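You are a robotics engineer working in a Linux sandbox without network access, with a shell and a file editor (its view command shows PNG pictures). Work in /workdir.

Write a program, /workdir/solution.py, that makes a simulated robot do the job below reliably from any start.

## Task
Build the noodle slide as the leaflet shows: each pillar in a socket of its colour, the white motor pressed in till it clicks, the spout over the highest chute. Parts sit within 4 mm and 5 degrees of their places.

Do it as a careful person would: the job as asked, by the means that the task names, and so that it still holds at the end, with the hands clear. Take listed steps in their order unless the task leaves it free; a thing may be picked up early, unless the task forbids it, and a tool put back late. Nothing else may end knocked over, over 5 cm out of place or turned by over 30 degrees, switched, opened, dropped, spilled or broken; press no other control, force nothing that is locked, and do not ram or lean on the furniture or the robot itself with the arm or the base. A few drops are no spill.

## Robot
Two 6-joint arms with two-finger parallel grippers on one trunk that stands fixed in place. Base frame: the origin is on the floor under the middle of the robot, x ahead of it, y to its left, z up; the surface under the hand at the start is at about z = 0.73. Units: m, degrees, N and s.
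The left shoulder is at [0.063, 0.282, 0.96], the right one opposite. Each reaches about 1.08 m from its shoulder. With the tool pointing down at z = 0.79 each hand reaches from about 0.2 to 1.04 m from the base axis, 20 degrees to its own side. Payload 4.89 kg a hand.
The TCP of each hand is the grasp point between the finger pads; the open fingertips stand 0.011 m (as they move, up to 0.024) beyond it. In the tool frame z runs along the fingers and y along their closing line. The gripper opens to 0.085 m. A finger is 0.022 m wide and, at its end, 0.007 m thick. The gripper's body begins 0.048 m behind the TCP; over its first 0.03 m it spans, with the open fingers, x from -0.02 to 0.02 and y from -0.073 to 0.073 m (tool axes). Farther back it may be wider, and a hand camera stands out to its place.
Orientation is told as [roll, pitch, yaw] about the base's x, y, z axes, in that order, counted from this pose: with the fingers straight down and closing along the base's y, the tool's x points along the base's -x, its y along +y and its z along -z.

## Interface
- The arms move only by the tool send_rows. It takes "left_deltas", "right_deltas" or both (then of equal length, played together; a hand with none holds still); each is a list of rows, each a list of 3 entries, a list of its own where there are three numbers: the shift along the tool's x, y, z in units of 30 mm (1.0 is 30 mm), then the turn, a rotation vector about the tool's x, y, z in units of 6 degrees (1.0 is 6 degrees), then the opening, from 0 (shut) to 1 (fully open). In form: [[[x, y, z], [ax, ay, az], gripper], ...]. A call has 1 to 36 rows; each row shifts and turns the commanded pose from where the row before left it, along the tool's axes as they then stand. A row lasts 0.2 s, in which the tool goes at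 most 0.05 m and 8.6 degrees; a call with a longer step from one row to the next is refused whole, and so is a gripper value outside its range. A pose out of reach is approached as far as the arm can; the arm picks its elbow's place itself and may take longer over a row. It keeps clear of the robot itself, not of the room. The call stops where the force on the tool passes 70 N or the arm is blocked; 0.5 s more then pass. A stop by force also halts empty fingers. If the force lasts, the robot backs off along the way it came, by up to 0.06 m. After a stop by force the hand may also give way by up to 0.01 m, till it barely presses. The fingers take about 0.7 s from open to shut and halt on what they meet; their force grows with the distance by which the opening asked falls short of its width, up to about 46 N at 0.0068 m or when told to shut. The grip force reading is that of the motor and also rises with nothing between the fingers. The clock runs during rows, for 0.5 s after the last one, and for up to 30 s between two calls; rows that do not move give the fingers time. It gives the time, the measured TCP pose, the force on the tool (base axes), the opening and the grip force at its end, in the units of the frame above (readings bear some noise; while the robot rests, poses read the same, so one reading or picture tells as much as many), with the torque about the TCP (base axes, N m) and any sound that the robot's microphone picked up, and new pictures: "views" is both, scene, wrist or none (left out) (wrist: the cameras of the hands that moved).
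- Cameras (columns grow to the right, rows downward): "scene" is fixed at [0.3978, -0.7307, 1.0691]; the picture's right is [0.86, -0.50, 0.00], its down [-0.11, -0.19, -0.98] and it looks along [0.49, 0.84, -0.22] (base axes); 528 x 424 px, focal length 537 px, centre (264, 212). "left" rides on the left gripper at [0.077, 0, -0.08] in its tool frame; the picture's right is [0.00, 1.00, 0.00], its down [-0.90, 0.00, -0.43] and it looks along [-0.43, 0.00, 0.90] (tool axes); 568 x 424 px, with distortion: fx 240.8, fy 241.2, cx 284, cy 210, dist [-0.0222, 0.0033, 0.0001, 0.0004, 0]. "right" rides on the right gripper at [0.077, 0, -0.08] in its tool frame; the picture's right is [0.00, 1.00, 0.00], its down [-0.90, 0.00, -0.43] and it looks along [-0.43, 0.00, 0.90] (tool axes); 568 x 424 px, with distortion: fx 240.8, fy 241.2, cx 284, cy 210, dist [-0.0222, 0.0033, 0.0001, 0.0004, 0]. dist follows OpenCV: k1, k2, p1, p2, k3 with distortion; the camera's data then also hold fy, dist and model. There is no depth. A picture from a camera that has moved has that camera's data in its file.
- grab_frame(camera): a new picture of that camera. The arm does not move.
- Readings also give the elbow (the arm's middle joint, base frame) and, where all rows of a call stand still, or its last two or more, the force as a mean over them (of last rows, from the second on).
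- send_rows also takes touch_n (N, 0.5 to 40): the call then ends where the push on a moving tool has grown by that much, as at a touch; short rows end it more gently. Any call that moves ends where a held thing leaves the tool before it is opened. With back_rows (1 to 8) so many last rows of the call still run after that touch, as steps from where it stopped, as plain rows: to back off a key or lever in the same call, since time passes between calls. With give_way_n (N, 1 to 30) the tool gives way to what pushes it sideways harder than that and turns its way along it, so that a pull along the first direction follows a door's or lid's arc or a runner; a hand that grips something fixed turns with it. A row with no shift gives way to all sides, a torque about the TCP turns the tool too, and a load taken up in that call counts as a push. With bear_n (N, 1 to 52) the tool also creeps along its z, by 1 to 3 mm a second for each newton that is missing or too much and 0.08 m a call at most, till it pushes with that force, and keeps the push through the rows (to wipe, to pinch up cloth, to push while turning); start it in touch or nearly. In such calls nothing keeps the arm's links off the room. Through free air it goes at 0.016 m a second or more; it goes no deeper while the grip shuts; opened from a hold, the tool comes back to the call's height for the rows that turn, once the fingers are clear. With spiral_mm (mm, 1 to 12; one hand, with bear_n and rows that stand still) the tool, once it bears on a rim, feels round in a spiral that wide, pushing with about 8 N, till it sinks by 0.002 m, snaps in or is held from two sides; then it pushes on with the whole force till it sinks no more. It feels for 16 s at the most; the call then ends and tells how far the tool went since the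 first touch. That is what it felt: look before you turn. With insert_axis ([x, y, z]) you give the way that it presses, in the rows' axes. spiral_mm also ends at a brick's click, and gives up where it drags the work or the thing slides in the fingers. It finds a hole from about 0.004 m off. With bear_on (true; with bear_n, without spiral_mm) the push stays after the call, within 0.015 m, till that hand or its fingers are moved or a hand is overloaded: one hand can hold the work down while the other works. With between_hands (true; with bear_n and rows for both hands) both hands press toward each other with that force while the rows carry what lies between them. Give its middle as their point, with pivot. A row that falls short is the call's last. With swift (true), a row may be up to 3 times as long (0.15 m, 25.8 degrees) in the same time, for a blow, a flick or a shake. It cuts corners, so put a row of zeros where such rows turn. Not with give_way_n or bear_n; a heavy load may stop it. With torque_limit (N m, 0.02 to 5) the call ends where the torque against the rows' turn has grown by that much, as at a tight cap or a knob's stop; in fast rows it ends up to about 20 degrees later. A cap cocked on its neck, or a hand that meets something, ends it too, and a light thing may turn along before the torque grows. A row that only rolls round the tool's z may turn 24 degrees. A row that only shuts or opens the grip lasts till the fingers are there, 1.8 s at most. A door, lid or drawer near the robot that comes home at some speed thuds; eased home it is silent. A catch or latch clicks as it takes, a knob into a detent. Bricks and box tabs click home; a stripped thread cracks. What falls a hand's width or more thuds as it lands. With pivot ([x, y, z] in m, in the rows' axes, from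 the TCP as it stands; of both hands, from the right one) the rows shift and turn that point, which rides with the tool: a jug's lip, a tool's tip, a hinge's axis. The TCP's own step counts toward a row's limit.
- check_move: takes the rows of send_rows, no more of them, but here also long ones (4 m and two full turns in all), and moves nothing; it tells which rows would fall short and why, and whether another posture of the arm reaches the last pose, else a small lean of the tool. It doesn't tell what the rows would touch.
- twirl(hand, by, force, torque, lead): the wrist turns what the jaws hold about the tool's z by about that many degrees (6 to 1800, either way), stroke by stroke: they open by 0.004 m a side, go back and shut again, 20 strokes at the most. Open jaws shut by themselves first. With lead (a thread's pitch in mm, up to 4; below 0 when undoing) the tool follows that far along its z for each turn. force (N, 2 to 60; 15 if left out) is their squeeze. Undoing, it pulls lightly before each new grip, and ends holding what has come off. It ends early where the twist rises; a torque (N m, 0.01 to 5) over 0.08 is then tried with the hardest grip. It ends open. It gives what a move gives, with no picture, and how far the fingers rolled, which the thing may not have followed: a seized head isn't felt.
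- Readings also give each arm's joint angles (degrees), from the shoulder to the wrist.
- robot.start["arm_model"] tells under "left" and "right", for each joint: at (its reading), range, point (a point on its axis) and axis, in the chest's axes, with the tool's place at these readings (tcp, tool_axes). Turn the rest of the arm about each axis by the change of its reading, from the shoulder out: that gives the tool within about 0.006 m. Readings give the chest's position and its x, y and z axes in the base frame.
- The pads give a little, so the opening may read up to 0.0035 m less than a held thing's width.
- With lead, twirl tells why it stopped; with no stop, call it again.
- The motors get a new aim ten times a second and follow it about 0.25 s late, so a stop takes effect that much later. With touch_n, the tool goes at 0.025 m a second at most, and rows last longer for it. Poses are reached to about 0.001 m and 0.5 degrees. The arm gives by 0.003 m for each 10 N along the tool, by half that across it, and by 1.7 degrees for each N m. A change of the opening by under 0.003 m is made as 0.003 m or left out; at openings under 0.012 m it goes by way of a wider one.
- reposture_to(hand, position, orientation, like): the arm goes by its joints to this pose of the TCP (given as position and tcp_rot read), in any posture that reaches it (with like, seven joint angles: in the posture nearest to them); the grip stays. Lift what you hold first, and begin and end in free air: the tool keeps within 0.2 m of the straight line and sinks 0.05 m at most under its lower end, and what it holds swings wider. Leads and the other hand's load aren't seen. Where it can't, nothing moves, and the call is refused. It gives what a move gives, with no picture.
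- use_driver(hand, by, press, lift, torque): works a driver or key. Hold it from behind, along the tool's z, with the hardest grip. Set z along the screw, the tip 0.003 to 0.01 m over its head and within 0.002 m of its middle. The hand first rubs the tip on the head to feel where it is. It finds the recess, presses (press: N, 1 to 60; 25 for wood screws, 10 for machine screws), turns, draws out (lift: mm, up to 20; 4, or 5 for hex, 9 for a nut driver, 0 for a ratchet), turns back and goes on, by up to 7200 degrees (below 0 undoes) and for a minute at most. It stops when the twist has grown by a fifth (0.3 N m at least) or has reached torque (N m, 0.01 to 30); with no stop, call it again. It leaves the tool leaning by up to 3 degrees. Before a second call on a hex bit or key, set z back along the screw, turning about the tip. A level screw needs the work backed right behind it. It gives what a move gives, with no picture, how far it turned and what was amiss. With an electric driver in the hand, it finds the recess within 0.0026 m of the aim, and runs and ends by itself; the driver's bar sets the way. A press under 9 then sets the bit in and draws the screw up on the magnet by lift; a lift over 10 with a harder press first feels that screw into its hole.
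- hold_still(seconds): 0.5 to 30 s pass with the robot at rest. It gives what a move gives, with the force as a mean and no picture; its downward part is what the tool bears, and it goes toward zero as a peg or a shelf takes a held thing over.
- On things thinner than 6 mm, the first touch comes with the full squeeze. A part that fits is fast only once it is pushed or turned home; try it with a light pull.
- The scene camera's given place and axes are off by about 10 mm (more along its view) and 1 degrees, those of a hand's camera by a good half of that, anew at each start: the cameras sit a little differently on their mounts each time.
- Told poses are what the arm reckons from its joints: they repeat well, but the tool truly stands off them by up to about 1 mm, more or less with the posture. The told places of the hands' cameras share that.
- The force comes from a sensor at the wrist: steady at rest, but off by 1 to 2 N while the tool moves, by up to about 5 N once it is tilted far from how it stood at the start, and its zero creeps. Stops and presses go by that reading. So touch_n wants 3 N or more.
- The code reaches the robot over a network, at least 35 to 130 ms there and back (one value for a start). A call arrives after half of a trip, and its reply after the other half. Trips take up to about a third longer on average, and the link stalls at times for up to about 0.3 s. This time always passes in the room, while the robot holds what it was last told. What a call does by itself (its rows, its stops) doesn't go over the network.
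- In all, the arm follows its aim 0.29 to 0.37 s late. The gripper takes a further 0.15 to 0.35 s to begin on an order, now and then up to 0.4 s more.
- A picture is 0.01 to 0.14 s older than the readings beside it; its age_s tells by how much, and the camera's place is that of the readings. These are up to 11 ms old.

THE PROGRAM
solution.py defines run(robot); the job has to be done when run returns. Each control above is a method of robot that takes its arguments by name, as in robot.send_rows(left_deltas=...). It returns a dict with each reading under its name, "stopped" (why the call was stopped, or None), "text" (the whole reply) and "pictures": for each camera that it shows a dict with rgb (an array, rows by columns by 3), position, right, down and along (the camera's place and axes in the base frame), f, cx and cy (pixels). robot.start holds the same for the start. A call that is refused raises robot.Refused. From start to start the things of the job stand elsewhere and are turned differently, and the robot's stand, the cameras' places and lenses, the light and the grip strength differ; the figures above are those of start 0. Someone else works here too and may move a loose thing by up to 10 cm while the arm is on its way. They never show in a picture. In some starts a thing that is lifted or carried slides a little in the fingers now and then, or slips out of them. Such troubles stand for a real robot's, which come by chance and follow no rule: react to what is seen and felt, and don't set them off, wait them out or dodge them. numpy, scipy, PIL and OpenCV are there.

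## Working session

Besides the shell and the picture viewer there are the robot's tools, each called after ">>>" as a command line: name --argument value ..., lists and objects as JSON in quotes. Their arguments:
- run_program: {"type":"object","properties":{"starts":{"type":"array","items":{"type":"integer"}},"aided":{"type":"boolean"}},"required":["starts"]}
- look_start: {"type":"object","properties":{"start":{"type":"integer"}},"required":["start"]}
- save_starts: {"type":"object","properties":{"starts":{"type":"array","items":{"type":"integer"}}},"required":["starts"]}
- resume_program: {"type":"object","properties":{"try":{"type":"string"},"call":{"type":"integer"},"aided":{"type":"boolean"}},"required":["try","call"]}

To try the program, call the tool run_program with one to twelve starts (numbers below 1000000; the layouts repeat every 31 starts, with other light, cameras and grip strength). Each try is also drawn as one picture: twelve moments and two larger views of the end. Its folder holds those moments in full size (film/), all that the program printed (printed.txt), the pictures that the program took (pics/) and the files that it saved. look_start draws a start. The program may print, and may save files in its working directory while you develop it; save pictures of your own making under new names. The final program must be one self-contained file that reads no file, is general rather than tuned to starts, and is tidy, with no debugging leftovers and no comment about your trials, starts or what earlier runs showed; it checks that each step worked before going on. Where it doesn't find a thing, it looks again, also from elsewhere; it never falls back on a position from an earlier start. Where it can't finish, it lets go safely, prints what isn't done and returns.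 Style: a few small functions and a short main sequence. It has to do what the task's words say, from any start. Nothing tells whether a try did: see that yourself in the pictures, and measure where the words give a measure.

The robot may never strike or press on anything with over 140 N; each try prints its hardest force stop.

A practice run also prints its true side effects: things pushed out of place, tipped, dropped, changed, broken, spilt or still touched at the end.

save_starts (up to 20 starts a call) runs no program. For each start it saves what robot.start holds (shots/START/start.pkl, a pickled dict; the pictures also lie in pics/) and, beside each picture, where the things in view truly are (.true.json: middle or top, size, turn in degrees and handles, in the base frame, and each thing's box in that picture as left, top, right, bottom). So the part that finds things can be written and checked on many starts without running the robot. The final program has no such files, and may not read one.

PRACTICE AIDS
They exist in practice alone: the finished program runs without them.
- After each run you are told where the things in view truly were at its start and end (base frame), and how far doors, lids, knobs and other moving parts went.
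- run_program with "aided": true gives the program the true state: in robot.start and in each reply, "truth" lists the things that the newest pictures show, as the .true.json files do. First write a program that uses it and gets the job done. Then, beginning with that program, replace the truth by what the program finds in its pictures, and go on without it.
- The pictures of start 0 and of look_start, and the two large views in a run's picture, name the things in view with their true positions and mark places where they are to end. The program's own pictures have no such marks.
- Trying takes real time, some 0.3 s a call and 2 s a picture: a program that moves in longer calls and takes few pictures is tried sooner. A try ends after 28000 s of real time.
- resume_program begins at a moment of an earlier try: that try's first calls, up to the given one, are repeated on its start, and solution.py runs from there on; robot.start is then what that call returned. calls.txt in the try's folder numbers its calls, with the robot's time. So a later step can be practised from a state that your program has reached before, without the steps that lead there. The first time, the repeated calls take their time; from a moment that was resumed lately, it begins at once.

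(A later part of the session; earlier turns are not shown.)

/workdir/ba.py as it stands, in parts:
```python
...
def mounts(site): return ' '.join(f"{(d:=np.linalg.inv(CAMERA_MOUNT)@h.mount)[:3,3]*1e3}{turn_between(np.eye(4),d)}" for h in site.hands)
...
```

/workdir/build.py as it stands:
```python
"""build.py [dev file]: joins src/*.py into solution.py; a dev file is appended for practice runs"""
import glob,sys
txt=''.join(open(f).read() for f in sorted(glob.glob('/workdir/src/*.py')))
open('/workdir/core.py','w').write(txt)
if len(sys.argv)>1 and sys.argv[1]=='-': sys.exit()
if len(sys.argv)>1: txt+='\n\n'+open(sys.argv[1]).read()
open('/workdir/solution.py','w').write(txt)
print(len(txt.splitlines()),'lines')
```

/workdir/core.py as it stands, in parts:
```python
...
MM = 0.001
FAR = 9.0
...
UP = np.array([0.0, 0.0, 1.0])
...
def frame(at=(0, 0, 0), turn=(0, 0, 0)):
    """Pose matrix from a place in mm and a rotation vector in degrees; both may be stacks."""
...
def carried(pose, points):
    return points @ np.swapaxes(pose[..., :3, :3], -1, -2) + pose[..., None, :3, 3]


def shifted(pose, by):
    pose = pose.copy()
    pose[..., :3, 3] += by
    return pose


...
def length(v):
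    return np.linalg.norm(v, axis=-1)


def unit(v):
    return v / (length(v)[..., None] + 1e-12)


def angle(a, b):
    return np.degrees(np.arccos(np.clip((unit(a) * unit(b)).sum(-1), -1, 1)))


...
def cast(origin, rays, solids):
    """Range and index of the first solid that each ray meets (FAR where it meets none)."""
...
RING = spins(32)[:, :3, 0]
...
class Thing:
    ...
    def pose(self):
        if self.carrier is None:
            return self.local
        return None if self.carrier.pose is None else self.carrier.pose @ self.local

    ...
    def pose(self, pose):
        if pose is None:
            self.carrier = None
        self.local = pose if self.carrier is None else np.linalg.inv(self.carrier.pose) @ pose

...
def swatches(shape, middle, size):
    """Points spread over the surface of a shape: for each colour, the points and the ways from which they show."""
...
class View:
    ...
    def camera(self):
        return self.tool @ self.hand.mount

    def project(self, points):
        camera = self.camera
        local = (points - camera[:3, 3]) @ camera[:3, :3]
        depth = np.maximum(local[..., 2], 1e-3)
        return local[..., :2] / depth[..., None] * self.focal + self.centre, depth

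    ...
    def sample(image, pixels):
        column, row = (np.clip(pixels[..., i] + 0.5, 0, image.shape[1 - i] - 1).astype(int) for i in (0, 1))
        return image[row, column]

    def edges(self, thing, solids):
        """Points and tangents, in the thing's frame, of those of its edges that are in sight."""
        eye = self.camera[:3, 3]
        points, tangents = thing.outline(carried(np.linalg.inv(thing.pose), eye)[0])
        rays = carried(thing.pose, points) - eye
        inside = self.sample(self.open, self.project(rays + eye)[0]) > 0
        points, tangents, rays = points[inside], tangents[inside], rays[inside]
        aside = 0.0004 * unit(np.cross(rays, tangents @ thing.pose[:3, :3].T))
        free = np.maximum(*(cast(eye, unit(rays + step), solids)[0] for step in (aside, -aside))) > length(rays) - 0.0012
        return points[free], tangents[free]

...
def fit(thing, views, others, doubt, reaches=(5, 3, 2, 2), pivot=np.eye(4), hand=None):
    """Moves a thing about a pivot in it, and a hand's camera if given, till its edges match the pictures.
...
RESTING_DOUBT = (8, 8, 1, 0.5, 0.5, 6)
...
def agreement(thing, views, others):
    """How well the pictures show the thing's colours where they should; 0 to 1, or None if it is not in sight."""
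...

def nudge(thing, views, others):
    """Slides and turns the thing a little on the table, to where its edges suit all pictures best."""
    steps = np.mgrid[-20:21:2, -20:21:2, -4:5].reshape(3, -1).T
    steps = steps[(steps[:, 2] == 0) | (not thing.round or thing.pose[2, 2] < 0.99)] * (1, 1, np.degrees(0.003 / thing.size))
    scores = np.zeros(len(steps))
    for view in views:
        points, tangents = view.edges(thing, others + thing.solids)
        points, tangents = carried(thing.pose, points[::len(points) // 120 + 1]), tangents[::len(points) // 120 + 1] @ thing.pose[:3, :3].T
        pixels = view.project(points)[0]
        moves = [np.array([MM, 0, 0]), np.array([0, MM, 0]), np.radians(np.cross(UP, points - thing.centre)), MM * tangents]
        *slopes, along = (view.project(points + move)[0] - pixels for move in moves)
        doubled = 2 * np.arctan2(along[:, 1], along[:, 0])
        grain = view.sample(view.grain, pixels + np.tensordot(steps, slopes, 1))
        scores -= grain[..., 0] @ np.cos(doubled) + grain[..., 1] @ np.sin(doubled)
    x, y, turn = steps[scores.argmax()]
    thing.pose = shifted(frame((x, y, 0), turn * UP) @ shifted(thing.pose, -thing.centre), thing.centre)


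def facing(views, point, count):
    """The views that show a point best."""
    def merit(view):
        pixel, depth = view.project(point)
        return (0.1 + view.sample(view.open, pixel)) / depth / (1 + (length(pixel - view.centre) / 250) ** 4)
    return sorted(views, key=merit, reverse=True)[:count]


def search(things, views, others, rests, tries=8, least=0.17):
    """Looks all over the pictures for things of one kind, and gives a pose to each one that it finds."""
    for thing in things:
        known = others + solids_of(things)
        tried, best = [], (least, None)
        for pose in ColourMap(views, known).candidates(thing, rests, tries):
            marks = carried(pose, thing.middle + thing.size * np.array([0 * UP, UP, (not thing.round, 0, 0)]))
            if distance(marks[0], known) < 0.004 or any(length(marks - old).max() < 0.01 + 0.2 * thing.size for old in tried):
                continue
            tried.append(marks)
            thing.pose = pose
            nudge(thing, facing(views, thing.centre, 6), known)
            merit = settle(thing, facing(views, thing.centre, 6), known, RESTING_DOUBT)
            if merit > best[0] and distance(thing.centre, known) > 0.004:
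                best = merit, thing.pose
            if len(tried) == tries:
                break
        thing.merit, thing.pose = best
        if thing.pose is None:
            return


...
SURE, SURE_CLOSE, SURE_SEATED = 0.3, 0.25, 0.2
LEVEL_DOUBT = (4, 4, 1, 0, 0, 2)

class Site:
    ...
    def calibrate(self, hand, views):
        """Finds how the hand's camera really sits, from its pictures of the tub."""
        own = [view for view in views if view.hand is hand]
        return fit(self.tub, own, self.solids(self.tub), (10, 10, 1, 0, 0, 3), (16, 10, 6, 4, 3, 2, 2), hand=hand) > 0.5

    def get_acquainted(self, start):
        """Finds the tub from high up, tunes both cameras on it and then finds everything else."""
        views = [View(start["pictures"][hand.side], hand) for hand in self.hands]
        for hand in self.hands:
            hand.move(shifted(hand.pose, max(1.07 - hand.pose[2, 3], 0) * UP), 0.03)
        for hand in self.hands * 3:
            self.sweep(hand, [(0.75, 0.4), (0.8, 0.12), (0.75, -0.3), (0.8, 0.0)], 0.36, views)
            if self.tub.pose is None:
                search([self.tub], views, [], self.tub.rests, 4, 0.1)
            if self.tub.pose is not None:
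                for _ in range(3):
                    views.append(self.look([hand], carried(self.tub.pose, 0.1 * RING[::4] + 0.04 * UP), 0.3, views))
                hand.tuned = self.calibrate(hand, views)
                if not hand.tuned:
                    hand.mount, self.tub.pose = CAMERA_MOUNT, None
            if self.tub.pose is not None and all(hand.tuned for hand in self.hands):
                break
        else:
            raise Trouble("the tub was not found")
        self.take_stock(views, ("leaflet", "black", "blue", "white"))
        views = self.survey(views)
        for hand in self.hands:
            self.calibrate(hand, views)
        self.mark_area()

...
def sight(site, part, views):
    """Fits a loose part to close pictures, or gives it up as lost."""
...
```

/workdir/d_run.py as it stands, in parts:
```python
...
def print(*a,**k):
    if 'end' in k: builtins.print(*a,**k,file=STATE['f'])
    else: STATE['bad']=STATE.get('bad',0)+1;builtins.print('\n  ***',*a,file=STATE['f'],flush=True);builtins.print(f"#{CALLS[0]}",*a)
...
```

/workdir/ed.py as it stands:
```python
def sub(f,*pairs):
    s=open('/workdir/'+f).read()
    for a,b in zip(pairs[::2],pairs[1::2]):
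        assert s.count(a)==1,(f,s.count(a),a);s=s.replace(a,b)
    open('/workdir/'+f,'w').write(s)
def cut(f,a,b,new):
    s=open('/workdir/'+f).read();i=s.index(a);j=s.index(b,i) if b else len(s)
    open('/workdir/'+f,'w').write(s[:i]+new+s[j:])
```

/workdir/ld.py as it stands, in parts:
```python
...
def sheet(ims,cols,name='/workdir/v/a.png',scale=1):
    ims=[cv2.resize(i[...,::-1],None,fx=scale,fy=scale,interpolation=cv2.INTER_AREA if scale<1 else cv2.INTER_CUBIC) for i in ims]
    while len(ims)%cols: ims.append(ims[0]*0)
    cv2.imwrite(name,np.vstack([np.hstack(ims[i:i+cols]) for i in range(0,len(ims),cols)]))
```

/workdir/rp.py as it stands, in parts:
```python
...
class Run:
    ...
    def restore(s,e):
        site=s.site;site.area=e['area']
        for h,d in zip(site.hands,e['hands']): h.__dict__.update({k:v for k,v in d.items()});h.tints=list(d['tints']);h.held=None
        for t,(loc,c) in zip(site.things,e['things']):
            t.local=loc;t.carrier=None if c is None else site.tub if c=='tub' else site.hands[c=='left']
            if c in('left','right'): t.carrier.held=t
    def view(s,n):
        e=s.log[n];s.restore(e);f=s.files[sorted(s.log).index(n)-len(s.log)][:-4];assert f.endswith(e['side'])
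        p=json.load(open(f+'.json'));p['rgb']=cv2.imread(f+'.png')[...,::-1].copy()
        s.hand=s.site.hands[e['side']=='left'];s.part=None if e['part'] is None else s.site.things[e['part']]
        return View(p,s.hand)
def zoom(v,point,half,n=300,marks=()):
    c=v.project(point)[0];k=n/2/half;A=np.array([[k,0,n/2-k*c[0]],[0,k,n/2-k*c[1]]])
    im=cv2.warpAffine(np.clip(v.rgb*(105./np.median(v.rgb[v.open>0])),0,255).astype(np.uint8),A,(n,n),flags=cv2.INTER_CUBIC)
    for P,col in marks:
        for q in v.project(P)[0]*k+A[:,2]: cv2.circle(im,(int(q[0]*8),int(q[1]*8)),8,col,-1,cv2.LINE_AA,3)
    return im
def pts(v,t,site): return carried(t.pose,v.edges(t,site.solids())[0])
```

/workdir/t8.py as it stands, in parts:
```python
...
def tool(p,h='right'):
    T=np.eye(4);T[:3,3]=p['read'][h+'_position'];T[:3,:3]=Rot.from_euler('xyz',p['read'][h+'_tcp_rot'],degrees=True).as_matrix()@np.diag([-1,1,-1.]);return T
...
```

```bash
cd /workdir && python build.py - ; cat > t28.py <<'E'
from ba import *
ims=[]
for name,n,half in(('0',235,70),('11',60,100),('6',463,90),('14',107,70),('14',348,70),('15',159,210)):
    R=Run('014_start'+name);site=R.site;v=R.view(n);p=R.part;print(name,n,site.tub.pose[:3,3]*1e3,mounts(site),'part',p.centre*1e3,'tcp in part',carried(np.linalg.inv(p.pose),v.tool[:3,3])[0]*1e3)
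    if name=='6': print(site.kit['black'][0].pose[:3,3]*1e3)
    ims.append(zoom(v,p.centre if p.name!='chute' else v.tool[:3,3]+v.tool[:3,0]*.035,half,520,[(pts(v,p,site),(255,0,255)),(pts(v,site.tub if name!='6' else site.kit['black'][0],site),(0,255,255))]))
sheet(ims,3)
E
python t28.py
```

```text
0 235 [782.87 180.81 728.45] [1.41 3.89 2.89][ 0.33  0.66 -0.22] [ 2.35 -4.25  5.65][-0.14 -0.07 -0.28] part [852.65 103.25 818.59] tcp in part [ 1.    0.41 93.52]
11 60 [709.84  75.85 728.92] [-3.07  7.63  1.51][-0.26 -0.13 -0.65] [ 1.94  0.6  -1.1 ][-0.21  0.13 -0.09] part [803.53 131.65 776.39] tcp in part [ 0.2  -0.75 41.81]
6 463 [675.94  37.38 729.74] [ -0.44   0.25 -11.49][ 0.26  0.16 -0.72] [-2.07  0.41  2.27][-0.51 -0.06 -0.21] part [ 766.26 -226.25 1013.52] tcp in part [-3.31 17.34 16.69]
[ 769.23 -250.64  733.46]
14 107 [745.74  60.95 729.45] [ 0.62  1.47 -9.04][-0.06  0.14  0.68] [  0.4    5.6  -11.47][-0.47  0.3  -0.08] part [709.99 110.65 800.6 ] tcp in part [-9.62 -2.55 57.69]
14 348 [745.7   62.05 729.46] [ 0.62  1.47 -9.04][-0.06  0.14  0.68] [  0.4    5.6  -11.47][-0.47  0.3  -0.08] part [838.2    1.24 864.31] tcp in part [  1.9   -0.24 196.08]
15 159 [670.04 109.65 729.98] [-1.43  1.04  5.99][ 0.01 -0.33 -0.07] [2.23 1.53 4.5 ][-0.14  0.06  0.23] part [658.05 167.65 836.08] tcp in part [-2.9  -0.23 47.33]
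```

View /workdir/v/a.png

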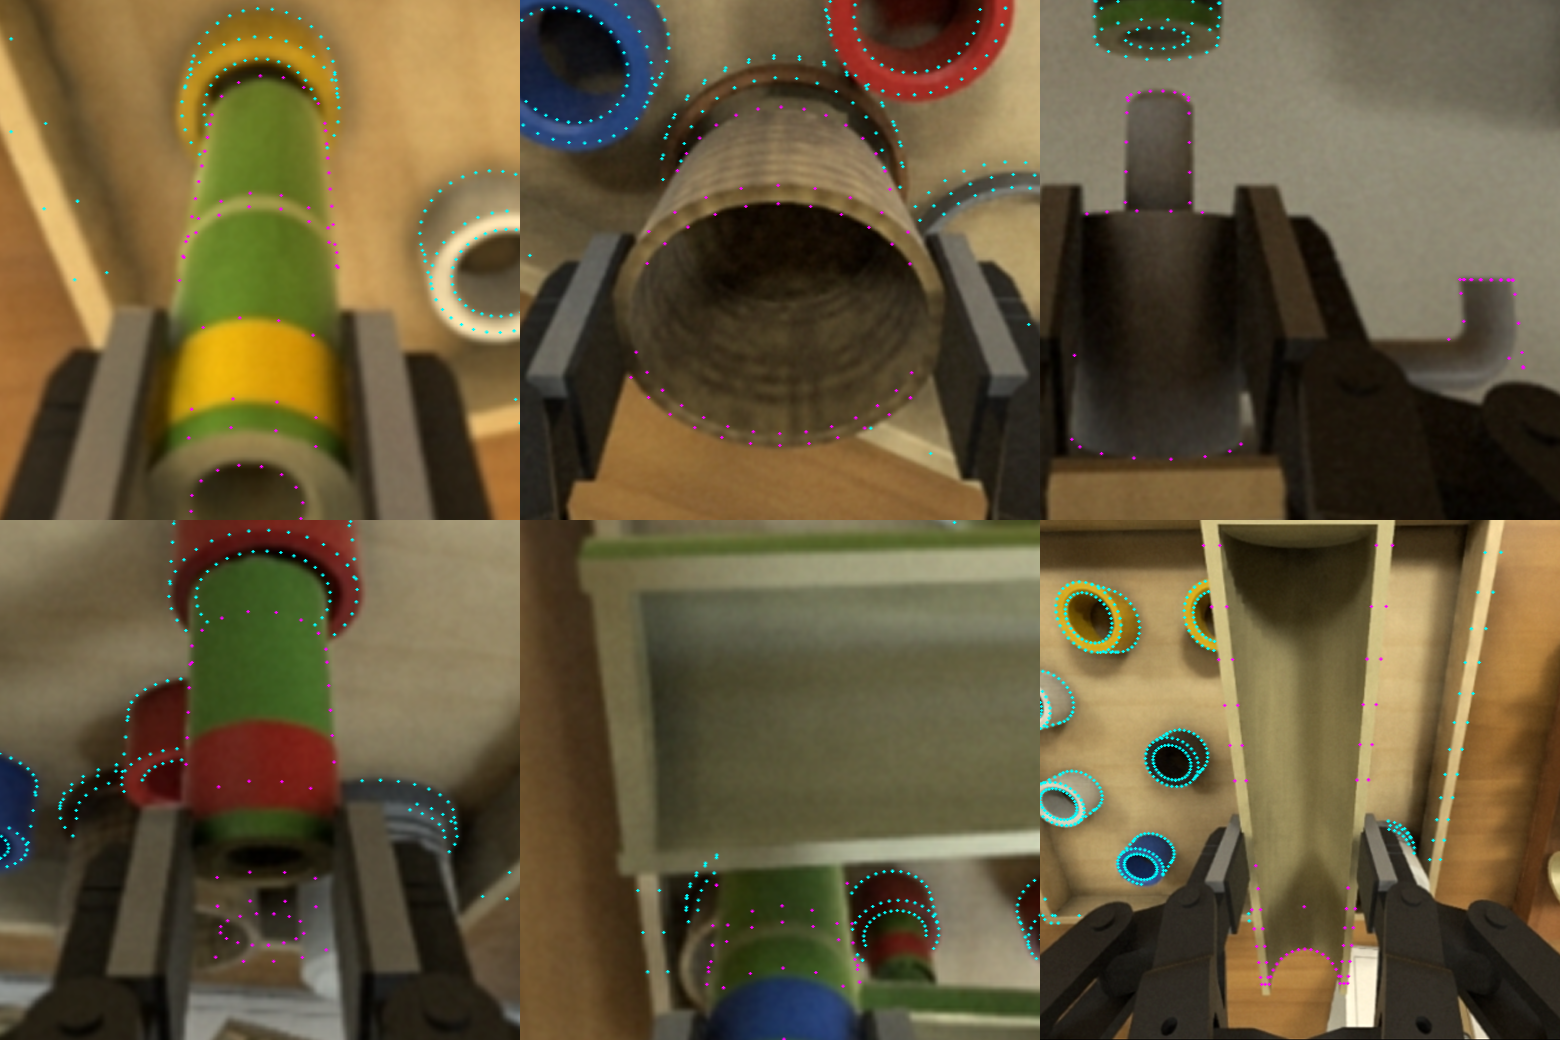

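```bash
cd /workdir && for k in 0 11 14 15 2 6; do echo -n "$k: "; grep -A1 -E '^#[0-9]+ [0-9]+s' runs/014_start$k/log.txt | grep -oE '^#[0-9]+ [0-9]+s [a-z]{3}|put.{0,70}' | sed -E 's/^#[0-9]+ [0-9]+s //; s/put.*(f14|f5):([0-9.]+).*/\2,/; s/put.*/-,/' | tr '\n' ' '; echo; done; cat > t29.py <<'E'
from ba import *
for name in sys.argv[1:]:
    R=Run(name);site=R.site;ns=sorted(R.log);seen=set();print('\n',name,end=' ')
    for k,n in enumerate(ns[:-1]):
        e=R.log[n]
        if e['fn']!='take' or e['part'] in seen or e['things'][e['part']][1] is None: continue
        seen.add(e['part']);R.restore(e);p=site.things[e['part']];before=p.centre;h=p.carrier;T=h.pose;loc=R.log[ns[k+1]]['things'][e['part']][0]
        if loc is None: continue
        c=carried(T@loc,p.middle)[0];t=min(e['truth'],key=lambda t:length(t['centre']-c));d=(c-t['centre'])*1e3
        if length(d)<20: print(p.name[:3],h.side[0],'%.1f>%.1f'%((before-t['centre'])[2]*1e3,d[2]),end=', ')
    print('tub',site.tub.pose[2,3]*1e3-730)
E
python t29.py 014_start{0,11,14,15,2,6}
```

```text
0: bas 4.5, mot 6.8, red 6, red 22.8, chu 8.2, yel 9.1, yel 10.3, 
11: bas 10.0, 
14: bas 5.0, mot 4.1, red red 4.8, chu 4.9, yel 6.4, yel -, chu 6.2, whi 7.1, whi 7.2, chu 6.8, blu 
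15: bas 7.3, mot 6.7, red 5.4, red 6.5, chu -, 
2: bas 6.8, mot 6.5, red 2.8, red 6.1, chu 4.2, yel 1.7, yel 2.9, chu 4.2, whi 5.0, whi 6.4, chu 7.1, blu 7.7, blu 6.2, chu 7.5, chu chu chu 
6: bas 5.2, mot 8.4, red 6.7, red 7.3, chu 7.1, yel 4.2, yel 3.6, chu 5.9, whi 2.0, whi 3.0, chu 3.9, blu 22.5, blu 4.4, chu 6.2, ris 6.7, ris 7.9, spo 3.6, spo 10.2, 

 014_start0 bas l 1.0>1.0, red r 0.1>-0.0, red r 0.0>-0.3, chu l -0.7>-0.1, yel r 0.5>-0.3, yel l 0.3>0.3, tub -1.4912817546038468

 014_start11 bas l 0.6>0.7, tub -1.0467391790709826

 014_start14 bas l 0.5>0.8, red r 13.4>12.3, red r 0.7>0.3, chu l -0.3>-0.3, yel r -0.4>-0.1, yel r 3.3>1.6, chu l -1.5>-0.7, whi r 0.2>-0.1, whi r 0.4>0.8, chu l -1.0>-0.9, blu r 10.5>7.3, tub -0.5444598495822675

 014_start15 bas r 0.9>1.3, red l 0.7>-0.2, red r 1.1>0.6, chu l -0.4>-0.1, tub -0.019544249324894736

 014_start2 bas l 0.6>0.9, red r -0.2>-0.9, red l 0.9>0.4, chu l -0.6>-0.3, yel r -0.6>-1.9, yel r -0.0>-0.1, chu l -0.0>0.2, whi r -0.2>-0.3, whi l 1.1>-0.0, chu l -0.2>0.4, blu l 0.3>0.2, blu r -0.0>-0.0, chu l 0.5>0.6, tub 0.5236280828806912

 014_start6 bas r -0.8>-0.7, red l 0.9>0.5, red l 1.0>0.9, chu l -0.4>-0.1, yel r -0.6>-0.1, yel r -1.1>-0.3, chu l -0.7>-0.3, whi r -1.2>-1.9, whi r 0.1>0.5, chu l -0.4>-0.0, blu r -0.6>-0.8, blu r -0.4>-0.2, chu l -0.3>-0.1, ris r -1.1>-0.6, ris l -1.5>-0.7, tub -0.25675871471037226
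```

```bash
cd /workdir && python - <<'E'
from ed import *
cut('src/e_find.py','def nudge(thing','def facing(','''def scan(thing, views, others, poses, shifts):
    """Moves the thing to that pose, with that shift, at which its edges suit the pictures best."""
    scores = np.zeros((len(poses), len(shifts)))
    for view in views:
        points, tangents = (rows[::len(rows) // 120 + 1] for rows in view.edges(thing, others + thing.solids, anywhere=True))
        for pose, score in zip(poses, scores):
            placed = carried(pose, points)
            along = view.project(carried(pose, points + MM * tangents))[0] - view.project(placed)[0]
            doubled = 2 * np.arctan2(along[:, 1], along[:, 0])
            grain = view.sample(view.grain, view.project(placed + shifts[:, None])[0])
            score -= grain[..., 0] @ np.cos(doubled) + grain[..., 1] @ np.sin(doubled)
    best, shift = np.unravel_index(scores.argmax(), scores.shape)
    thing.pose = shifted(poses[best], shifts[shift])


def nudge(thing, views, others):
    """Slides and turns the thing a little on the table, to where its edges suit the pictures best."""
    steps = [0] if thing.round and thing.pose[2, 2] > 0.99 else np.arange(-4, 5) * np.degrees(0.003 / thing.size)
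    poses = shifted(frame(turn=np.outer(steps, UP)) @ shifted(thing.pose, -thing.centre), thing.centre)
    scan(thing, views, others, poses, np.mgrid[-20:21:2, -20:21:2, :1].reshape(3, -1).T * MM)


''')
sub('src/d_view.py','def edges(self, thing, solids):','def edges(self, thing, solids, anywhere=False):',
'''of those of its edges that are in sight."""''','''of its unhidden edges: those in the picture, or anywhere."""''',
'inside = self.sample(self.open, self.project(rays + eye)[0]) > 0','inside = (self.sample(self.open, self.project(rays + eye)[0]) > 0) | anywhere')
sub('src/e_find.py','def search(things, views, others, rests, tries=8, least=0.17):','def search(things, views, others, rests, tries=8, least=0.17, doubt=RESTING_DOUBT):','known, RESTING_DOUBT)','known, doubt)')
sub('src/h_site.py','LEVEL_DOUBT = (4, 4, 1, 0, 0, 2)','LEVEL_DOUBT = (10, 10, 0, 0, 0, 3)','(10, 10, 1, 0, 0, 3), (16','LEVEL_DOUBT, (16','self.tub.rests, 4, 0.1)','self.tub.rests, 4, 0.1, LEVEL_DOUBT)')
E
python build.py -; cat > t28.py <<'E'
from ba import *
import core
def parts(thing,views,others):
    solids = thing.solids + others
    points = carried(thing.pose, np.vstack([rows[:60, 0] for rows in thing.swatches.values()]));seen = {colour: [] for colour in thing.swatches}
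    for view in views:
        eye, pixels = view.camera[:3, 3], view.project(points)[0];reach, index = cast(eye, unit(points - eye), solids)
        shown = (reach < FAR) & (index < len(thing.shape)) & (view.sample(view.open, pixels) > 0);colours = np.array([solid.colour for solid in solids])[index]
        for colour in seen: seen[colour] += list(view.sample(view.colours[colour], pixels[shown & (colours == colour)]) / 255)
    return ' '.join(f"{c[:3]}{int(100*np.mean(v))}({len(v)})" for c,v in seen.items() if v)
ims=[]
for name in('0','14','2','6'):
    R=Run('014_start'+name);site=R.site;print(name,'tub tilt %.2f'%angle(R.log[max(R.log)]['things'][0][0][:3,2],UP));ns=sorted(R.log)
    for k,n in enumerate(ns[:-1]):
        e=R.log[n]
        if e['part'] is None or site.things[e['part']].name!='chute' or not(e['fn']=='check_seated' or (name,n) in(('2',378),('2',380),('2',352))): continue
        v=R.view(n);p=R.part
        s=fit(p,[v],site.solids(p),(4,4,4,2,2,2),(8,5,3,2,2),frame(p.middle*1e3));print('  ',n,'sup%d'%(s*100),parts(p,[v],site.solids(p)))
        if name=='2' and n>350: ims.append(zoom(v,p.centre,190,400,[(pts(v,p,site),(255,0,255))]))
sheet(ims,4)
E
python t28.py
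```

```text
0 tub tilt 1.76
   164 sup71 gre1(2) cre25(102) rim59(76)
14 tub tilt 0.63
   177 sup57 gre4(2) cre45(90) rim44(88)
   249 sup69 gre1(2) cre27(102) rim57(76)
   331 sup71 gre1(1) cre40(107) rim57(72)
2 tub tilt 1.19
   162 sup53 gre1(2) cre31(91) rim36(87)
   223 sup60 gre1(2) cre24(102) rim43(76)
   289 sup61 gre1(2) cre32(103) rim41(75)
   352 sup56 cre27(82) rim19(38)
   375 sup56 cre4(101) rim26(79)
   378 sup44 gre5(8) cre3(89) rim13(83)
   380 sup56 cre2(83) rim40(46)
6 tub tilt 1.01
   161 sup64 gre2(2) cre15(90) rim47(88)
   224 sup61 gre1(1) cre15(104) rim41(75)
   285 sup70 gre0(2) cre16(102) rim37(76)
   366 sup58 gre1(2) cre20(90) rim55(88)
```

View /workdir/v/a.png

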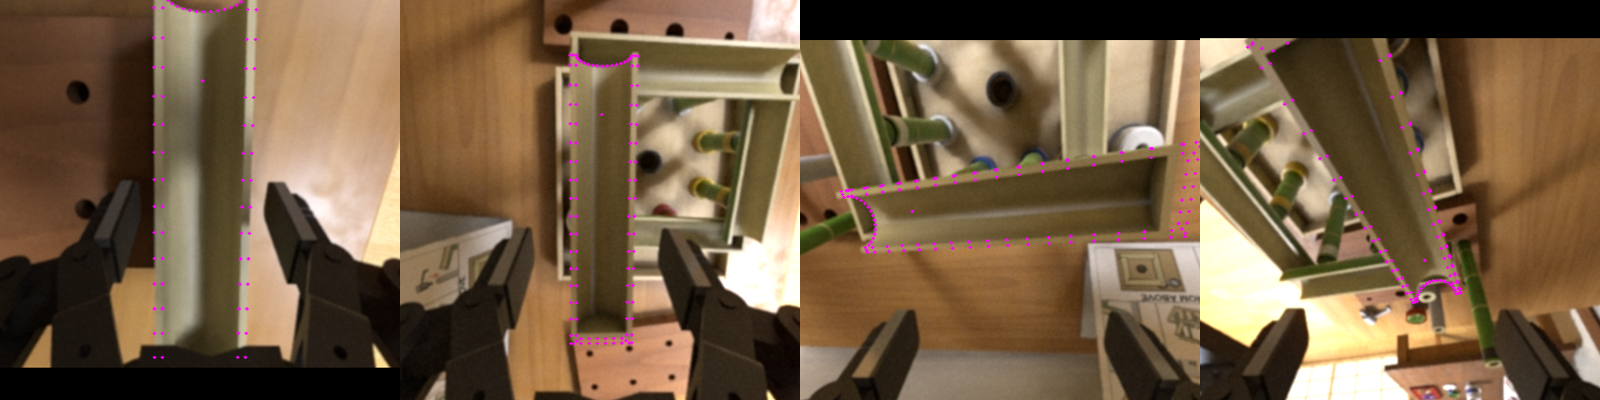

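```bash
cd /workdir && cat > t30.py <<'E'
from ba import *
def aligned(t,V,others):
    tot=n=0
    for v in V:
        P,T=v.edges(t,others+t.solids);px=v.project(carried(t.pose,P))[0];al=v.project(carried(t.pose,P+MM*T))[0]-px;d=2*np.arctan2(al[:,1],al[:,0]);g=v.sample(v.grain,px)
        tot-=(g[:,0]@np.cos(d)+g[:,1]@np.sin(d))/127;n+=len(P)
    return tot/(n+10)
rng=np.random.default_rng(0);rows=[]
for name in('0','14','2','6','15'):
    R=Run('014_start'+name);site=R.site;ns=sorted(R.log);seen=set()
    for k,n in enumerate(ns[:-1]):
        e=R.log[n]
        if e['part'] is None or e['fn'] not in('check_seated','take') or (e['part'],e['fn']) in seen: continue
        seen.add((e['part'],e['fn']));v=R.view(n);p=R.part;others=site.solids(p);P=p.pose
        if e['fn']=='check_seated':
            q=R.log[ns[k+1]]['things'][e['part']]
            if q[0] is None: continue
        for j in range(5):
            p.pose=P if j==0 else shifted(P,rng.uniform(.015,.04)*RING[rng.integers(32)])
            if j and p.name=='chute': p.pose=P@frame((0,rng.choice([-1,1])*rng.uniform(15,30),0))
            S=p.centre;pivot=np.eye(4);pivot[:3,:3],pivot[:3,3]=p.pose[:3,:3].T,p.middle
            s=fit(p,[v],others,(3,3,3,2,2,2),(8,5,3,2,2),pivot)
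            if j and length(p.centre-carried(P,p.middle)[0])<.008: continue
            rows.append((p.name[:3],name,n,j==0,s,aligned(p,[v],others),agreement(p,[v],others) or 0,length(p.centre-S)*1e3))
pickle.dump(rows,open('v/r.pkl','wb'))
A=np.array([r[3:] for r in rows],float);t=A[:,0]>0
for lab,x in(('sup',A[:,1]),('ali',A[:,2]),('agr',A[:,3]),('merit',A[:,1]*A[:,3]**.5),('ali*agr.25',A[:,2]*A[:,3]**.25),('ali*agr.5',A[:,2]*A[:,3]**.5),('sup*ali',(A[:,1]*np.maximum(A[:,2],0))**.5)):
    print(lab,'true',np.percentile(x[t],[0,2,10,50]),'false',np.percentile(x[~t],[50,90,98,100]))
print(t.sum(),(~t).sum());print(*[(r[:3],np.array(r[4:])) for r in sorted(rows,key=lambda r:r[5]) if r[3]][:5],sep='\n');print(*[(r[:3],np.array(r[4:])) for r in sorted(rows,key=lambda r:-r[5]) if not r[3]][:5],sep='\n')
E
python t30.py
```

```text
sup true [0.46 0.51 0.55 0.65] false [0.21 0.32 0.41 0.53]
ali true [0.48 0.53 0.58 0.67] false [0.12 0.25 0.35 0.55]
agr true [0.12 0.19 0.32 0.49] false [0.12 0.34 0.49 0.73]
merit true [0.19 0.29 0.34 0.45] false [0.07 0.15 0.2  0.24]
ali*agr.25 true [0.33 0.4  0.45 0.56] false [0.06 0.16 0.24 0.3 ]
ali*agr.5 true [0.19 0.29 0.34 0.47] false [0.03 0.1  0.16 0.25]
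sup*ali true [0.5  0.54 0.57 0.66] false [0.15 0.26 0.34 0.54]
107 428
(('chu', '2', 162), array([0.53, 0.48, 0.35, 0.82]))
(('chu', '14', 177), array([0.59, 0.51, 0.46, 0.76]))
(('yel', '0', 207), array([0.58, 0.52, 0.49, 1.67]))
(('chu', '6', 366), array([0.58, 0.54, 0.35, 0.86]))
(('chu', '6', 161), array([0.64, 0.55, 0.28, 2.46]))
(('chu', '6', 139), array([0.53, 0.55, 0.08, 7.98]))
(('chu', '14', 229), array([0.53, 0.5 , 0.14, 7.8 ]))
(('chu', '14', 311), array([0.32, 0.43, 0.14, 6.26]))
(('red', '2', 116), array([0.34, 0.43, 0.14, 2.76]))
(('chu', '14', 249), array([0.5 , 0.39, 0.13, 7.24]))
```

```bash
cd /workdir; ls; wc -l src/*.py
```

```text
__pycache__
ba.py
build.py
core.py
d_run.py
d_survey.py
d_sv.py
d_truth.py
det.sh
dev.py
ed.py
geo.py
keep_012.py
ld.py
mock.py
o1.txt
o2.txt
off.py
pics
pl.sh
rp.py
runs
shots
solution.py
src
start0
stats.pkl
t1.py
t10.py
t11.py
t12.py
t13.py
t14.py
t15.py
t16.py
t17.py
t18.py
t19.py
t2.py
t20.py
t21.py
t22.py
t23.py
t24.py
t25.py
t26.py
t27.py
t28.py
t29.py
t3.py
t30.py
t4.py
t5.py
t6.py
t7.py
t8.py
t9.py
v
x_all.pkl
x_all2.pkl
x_tub.pkl
  150 src/a_geo.py
   89 src/b_arm.py
  236 src/c_kit.py
  167 src/d_view.py
  163 src/e_find.py
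  129 src/f_plan.py
  100 src/g_hand.py
  182 src/h_site.py
  127 src/i_work.py
  201 src/j_build.py
 1544 total
```

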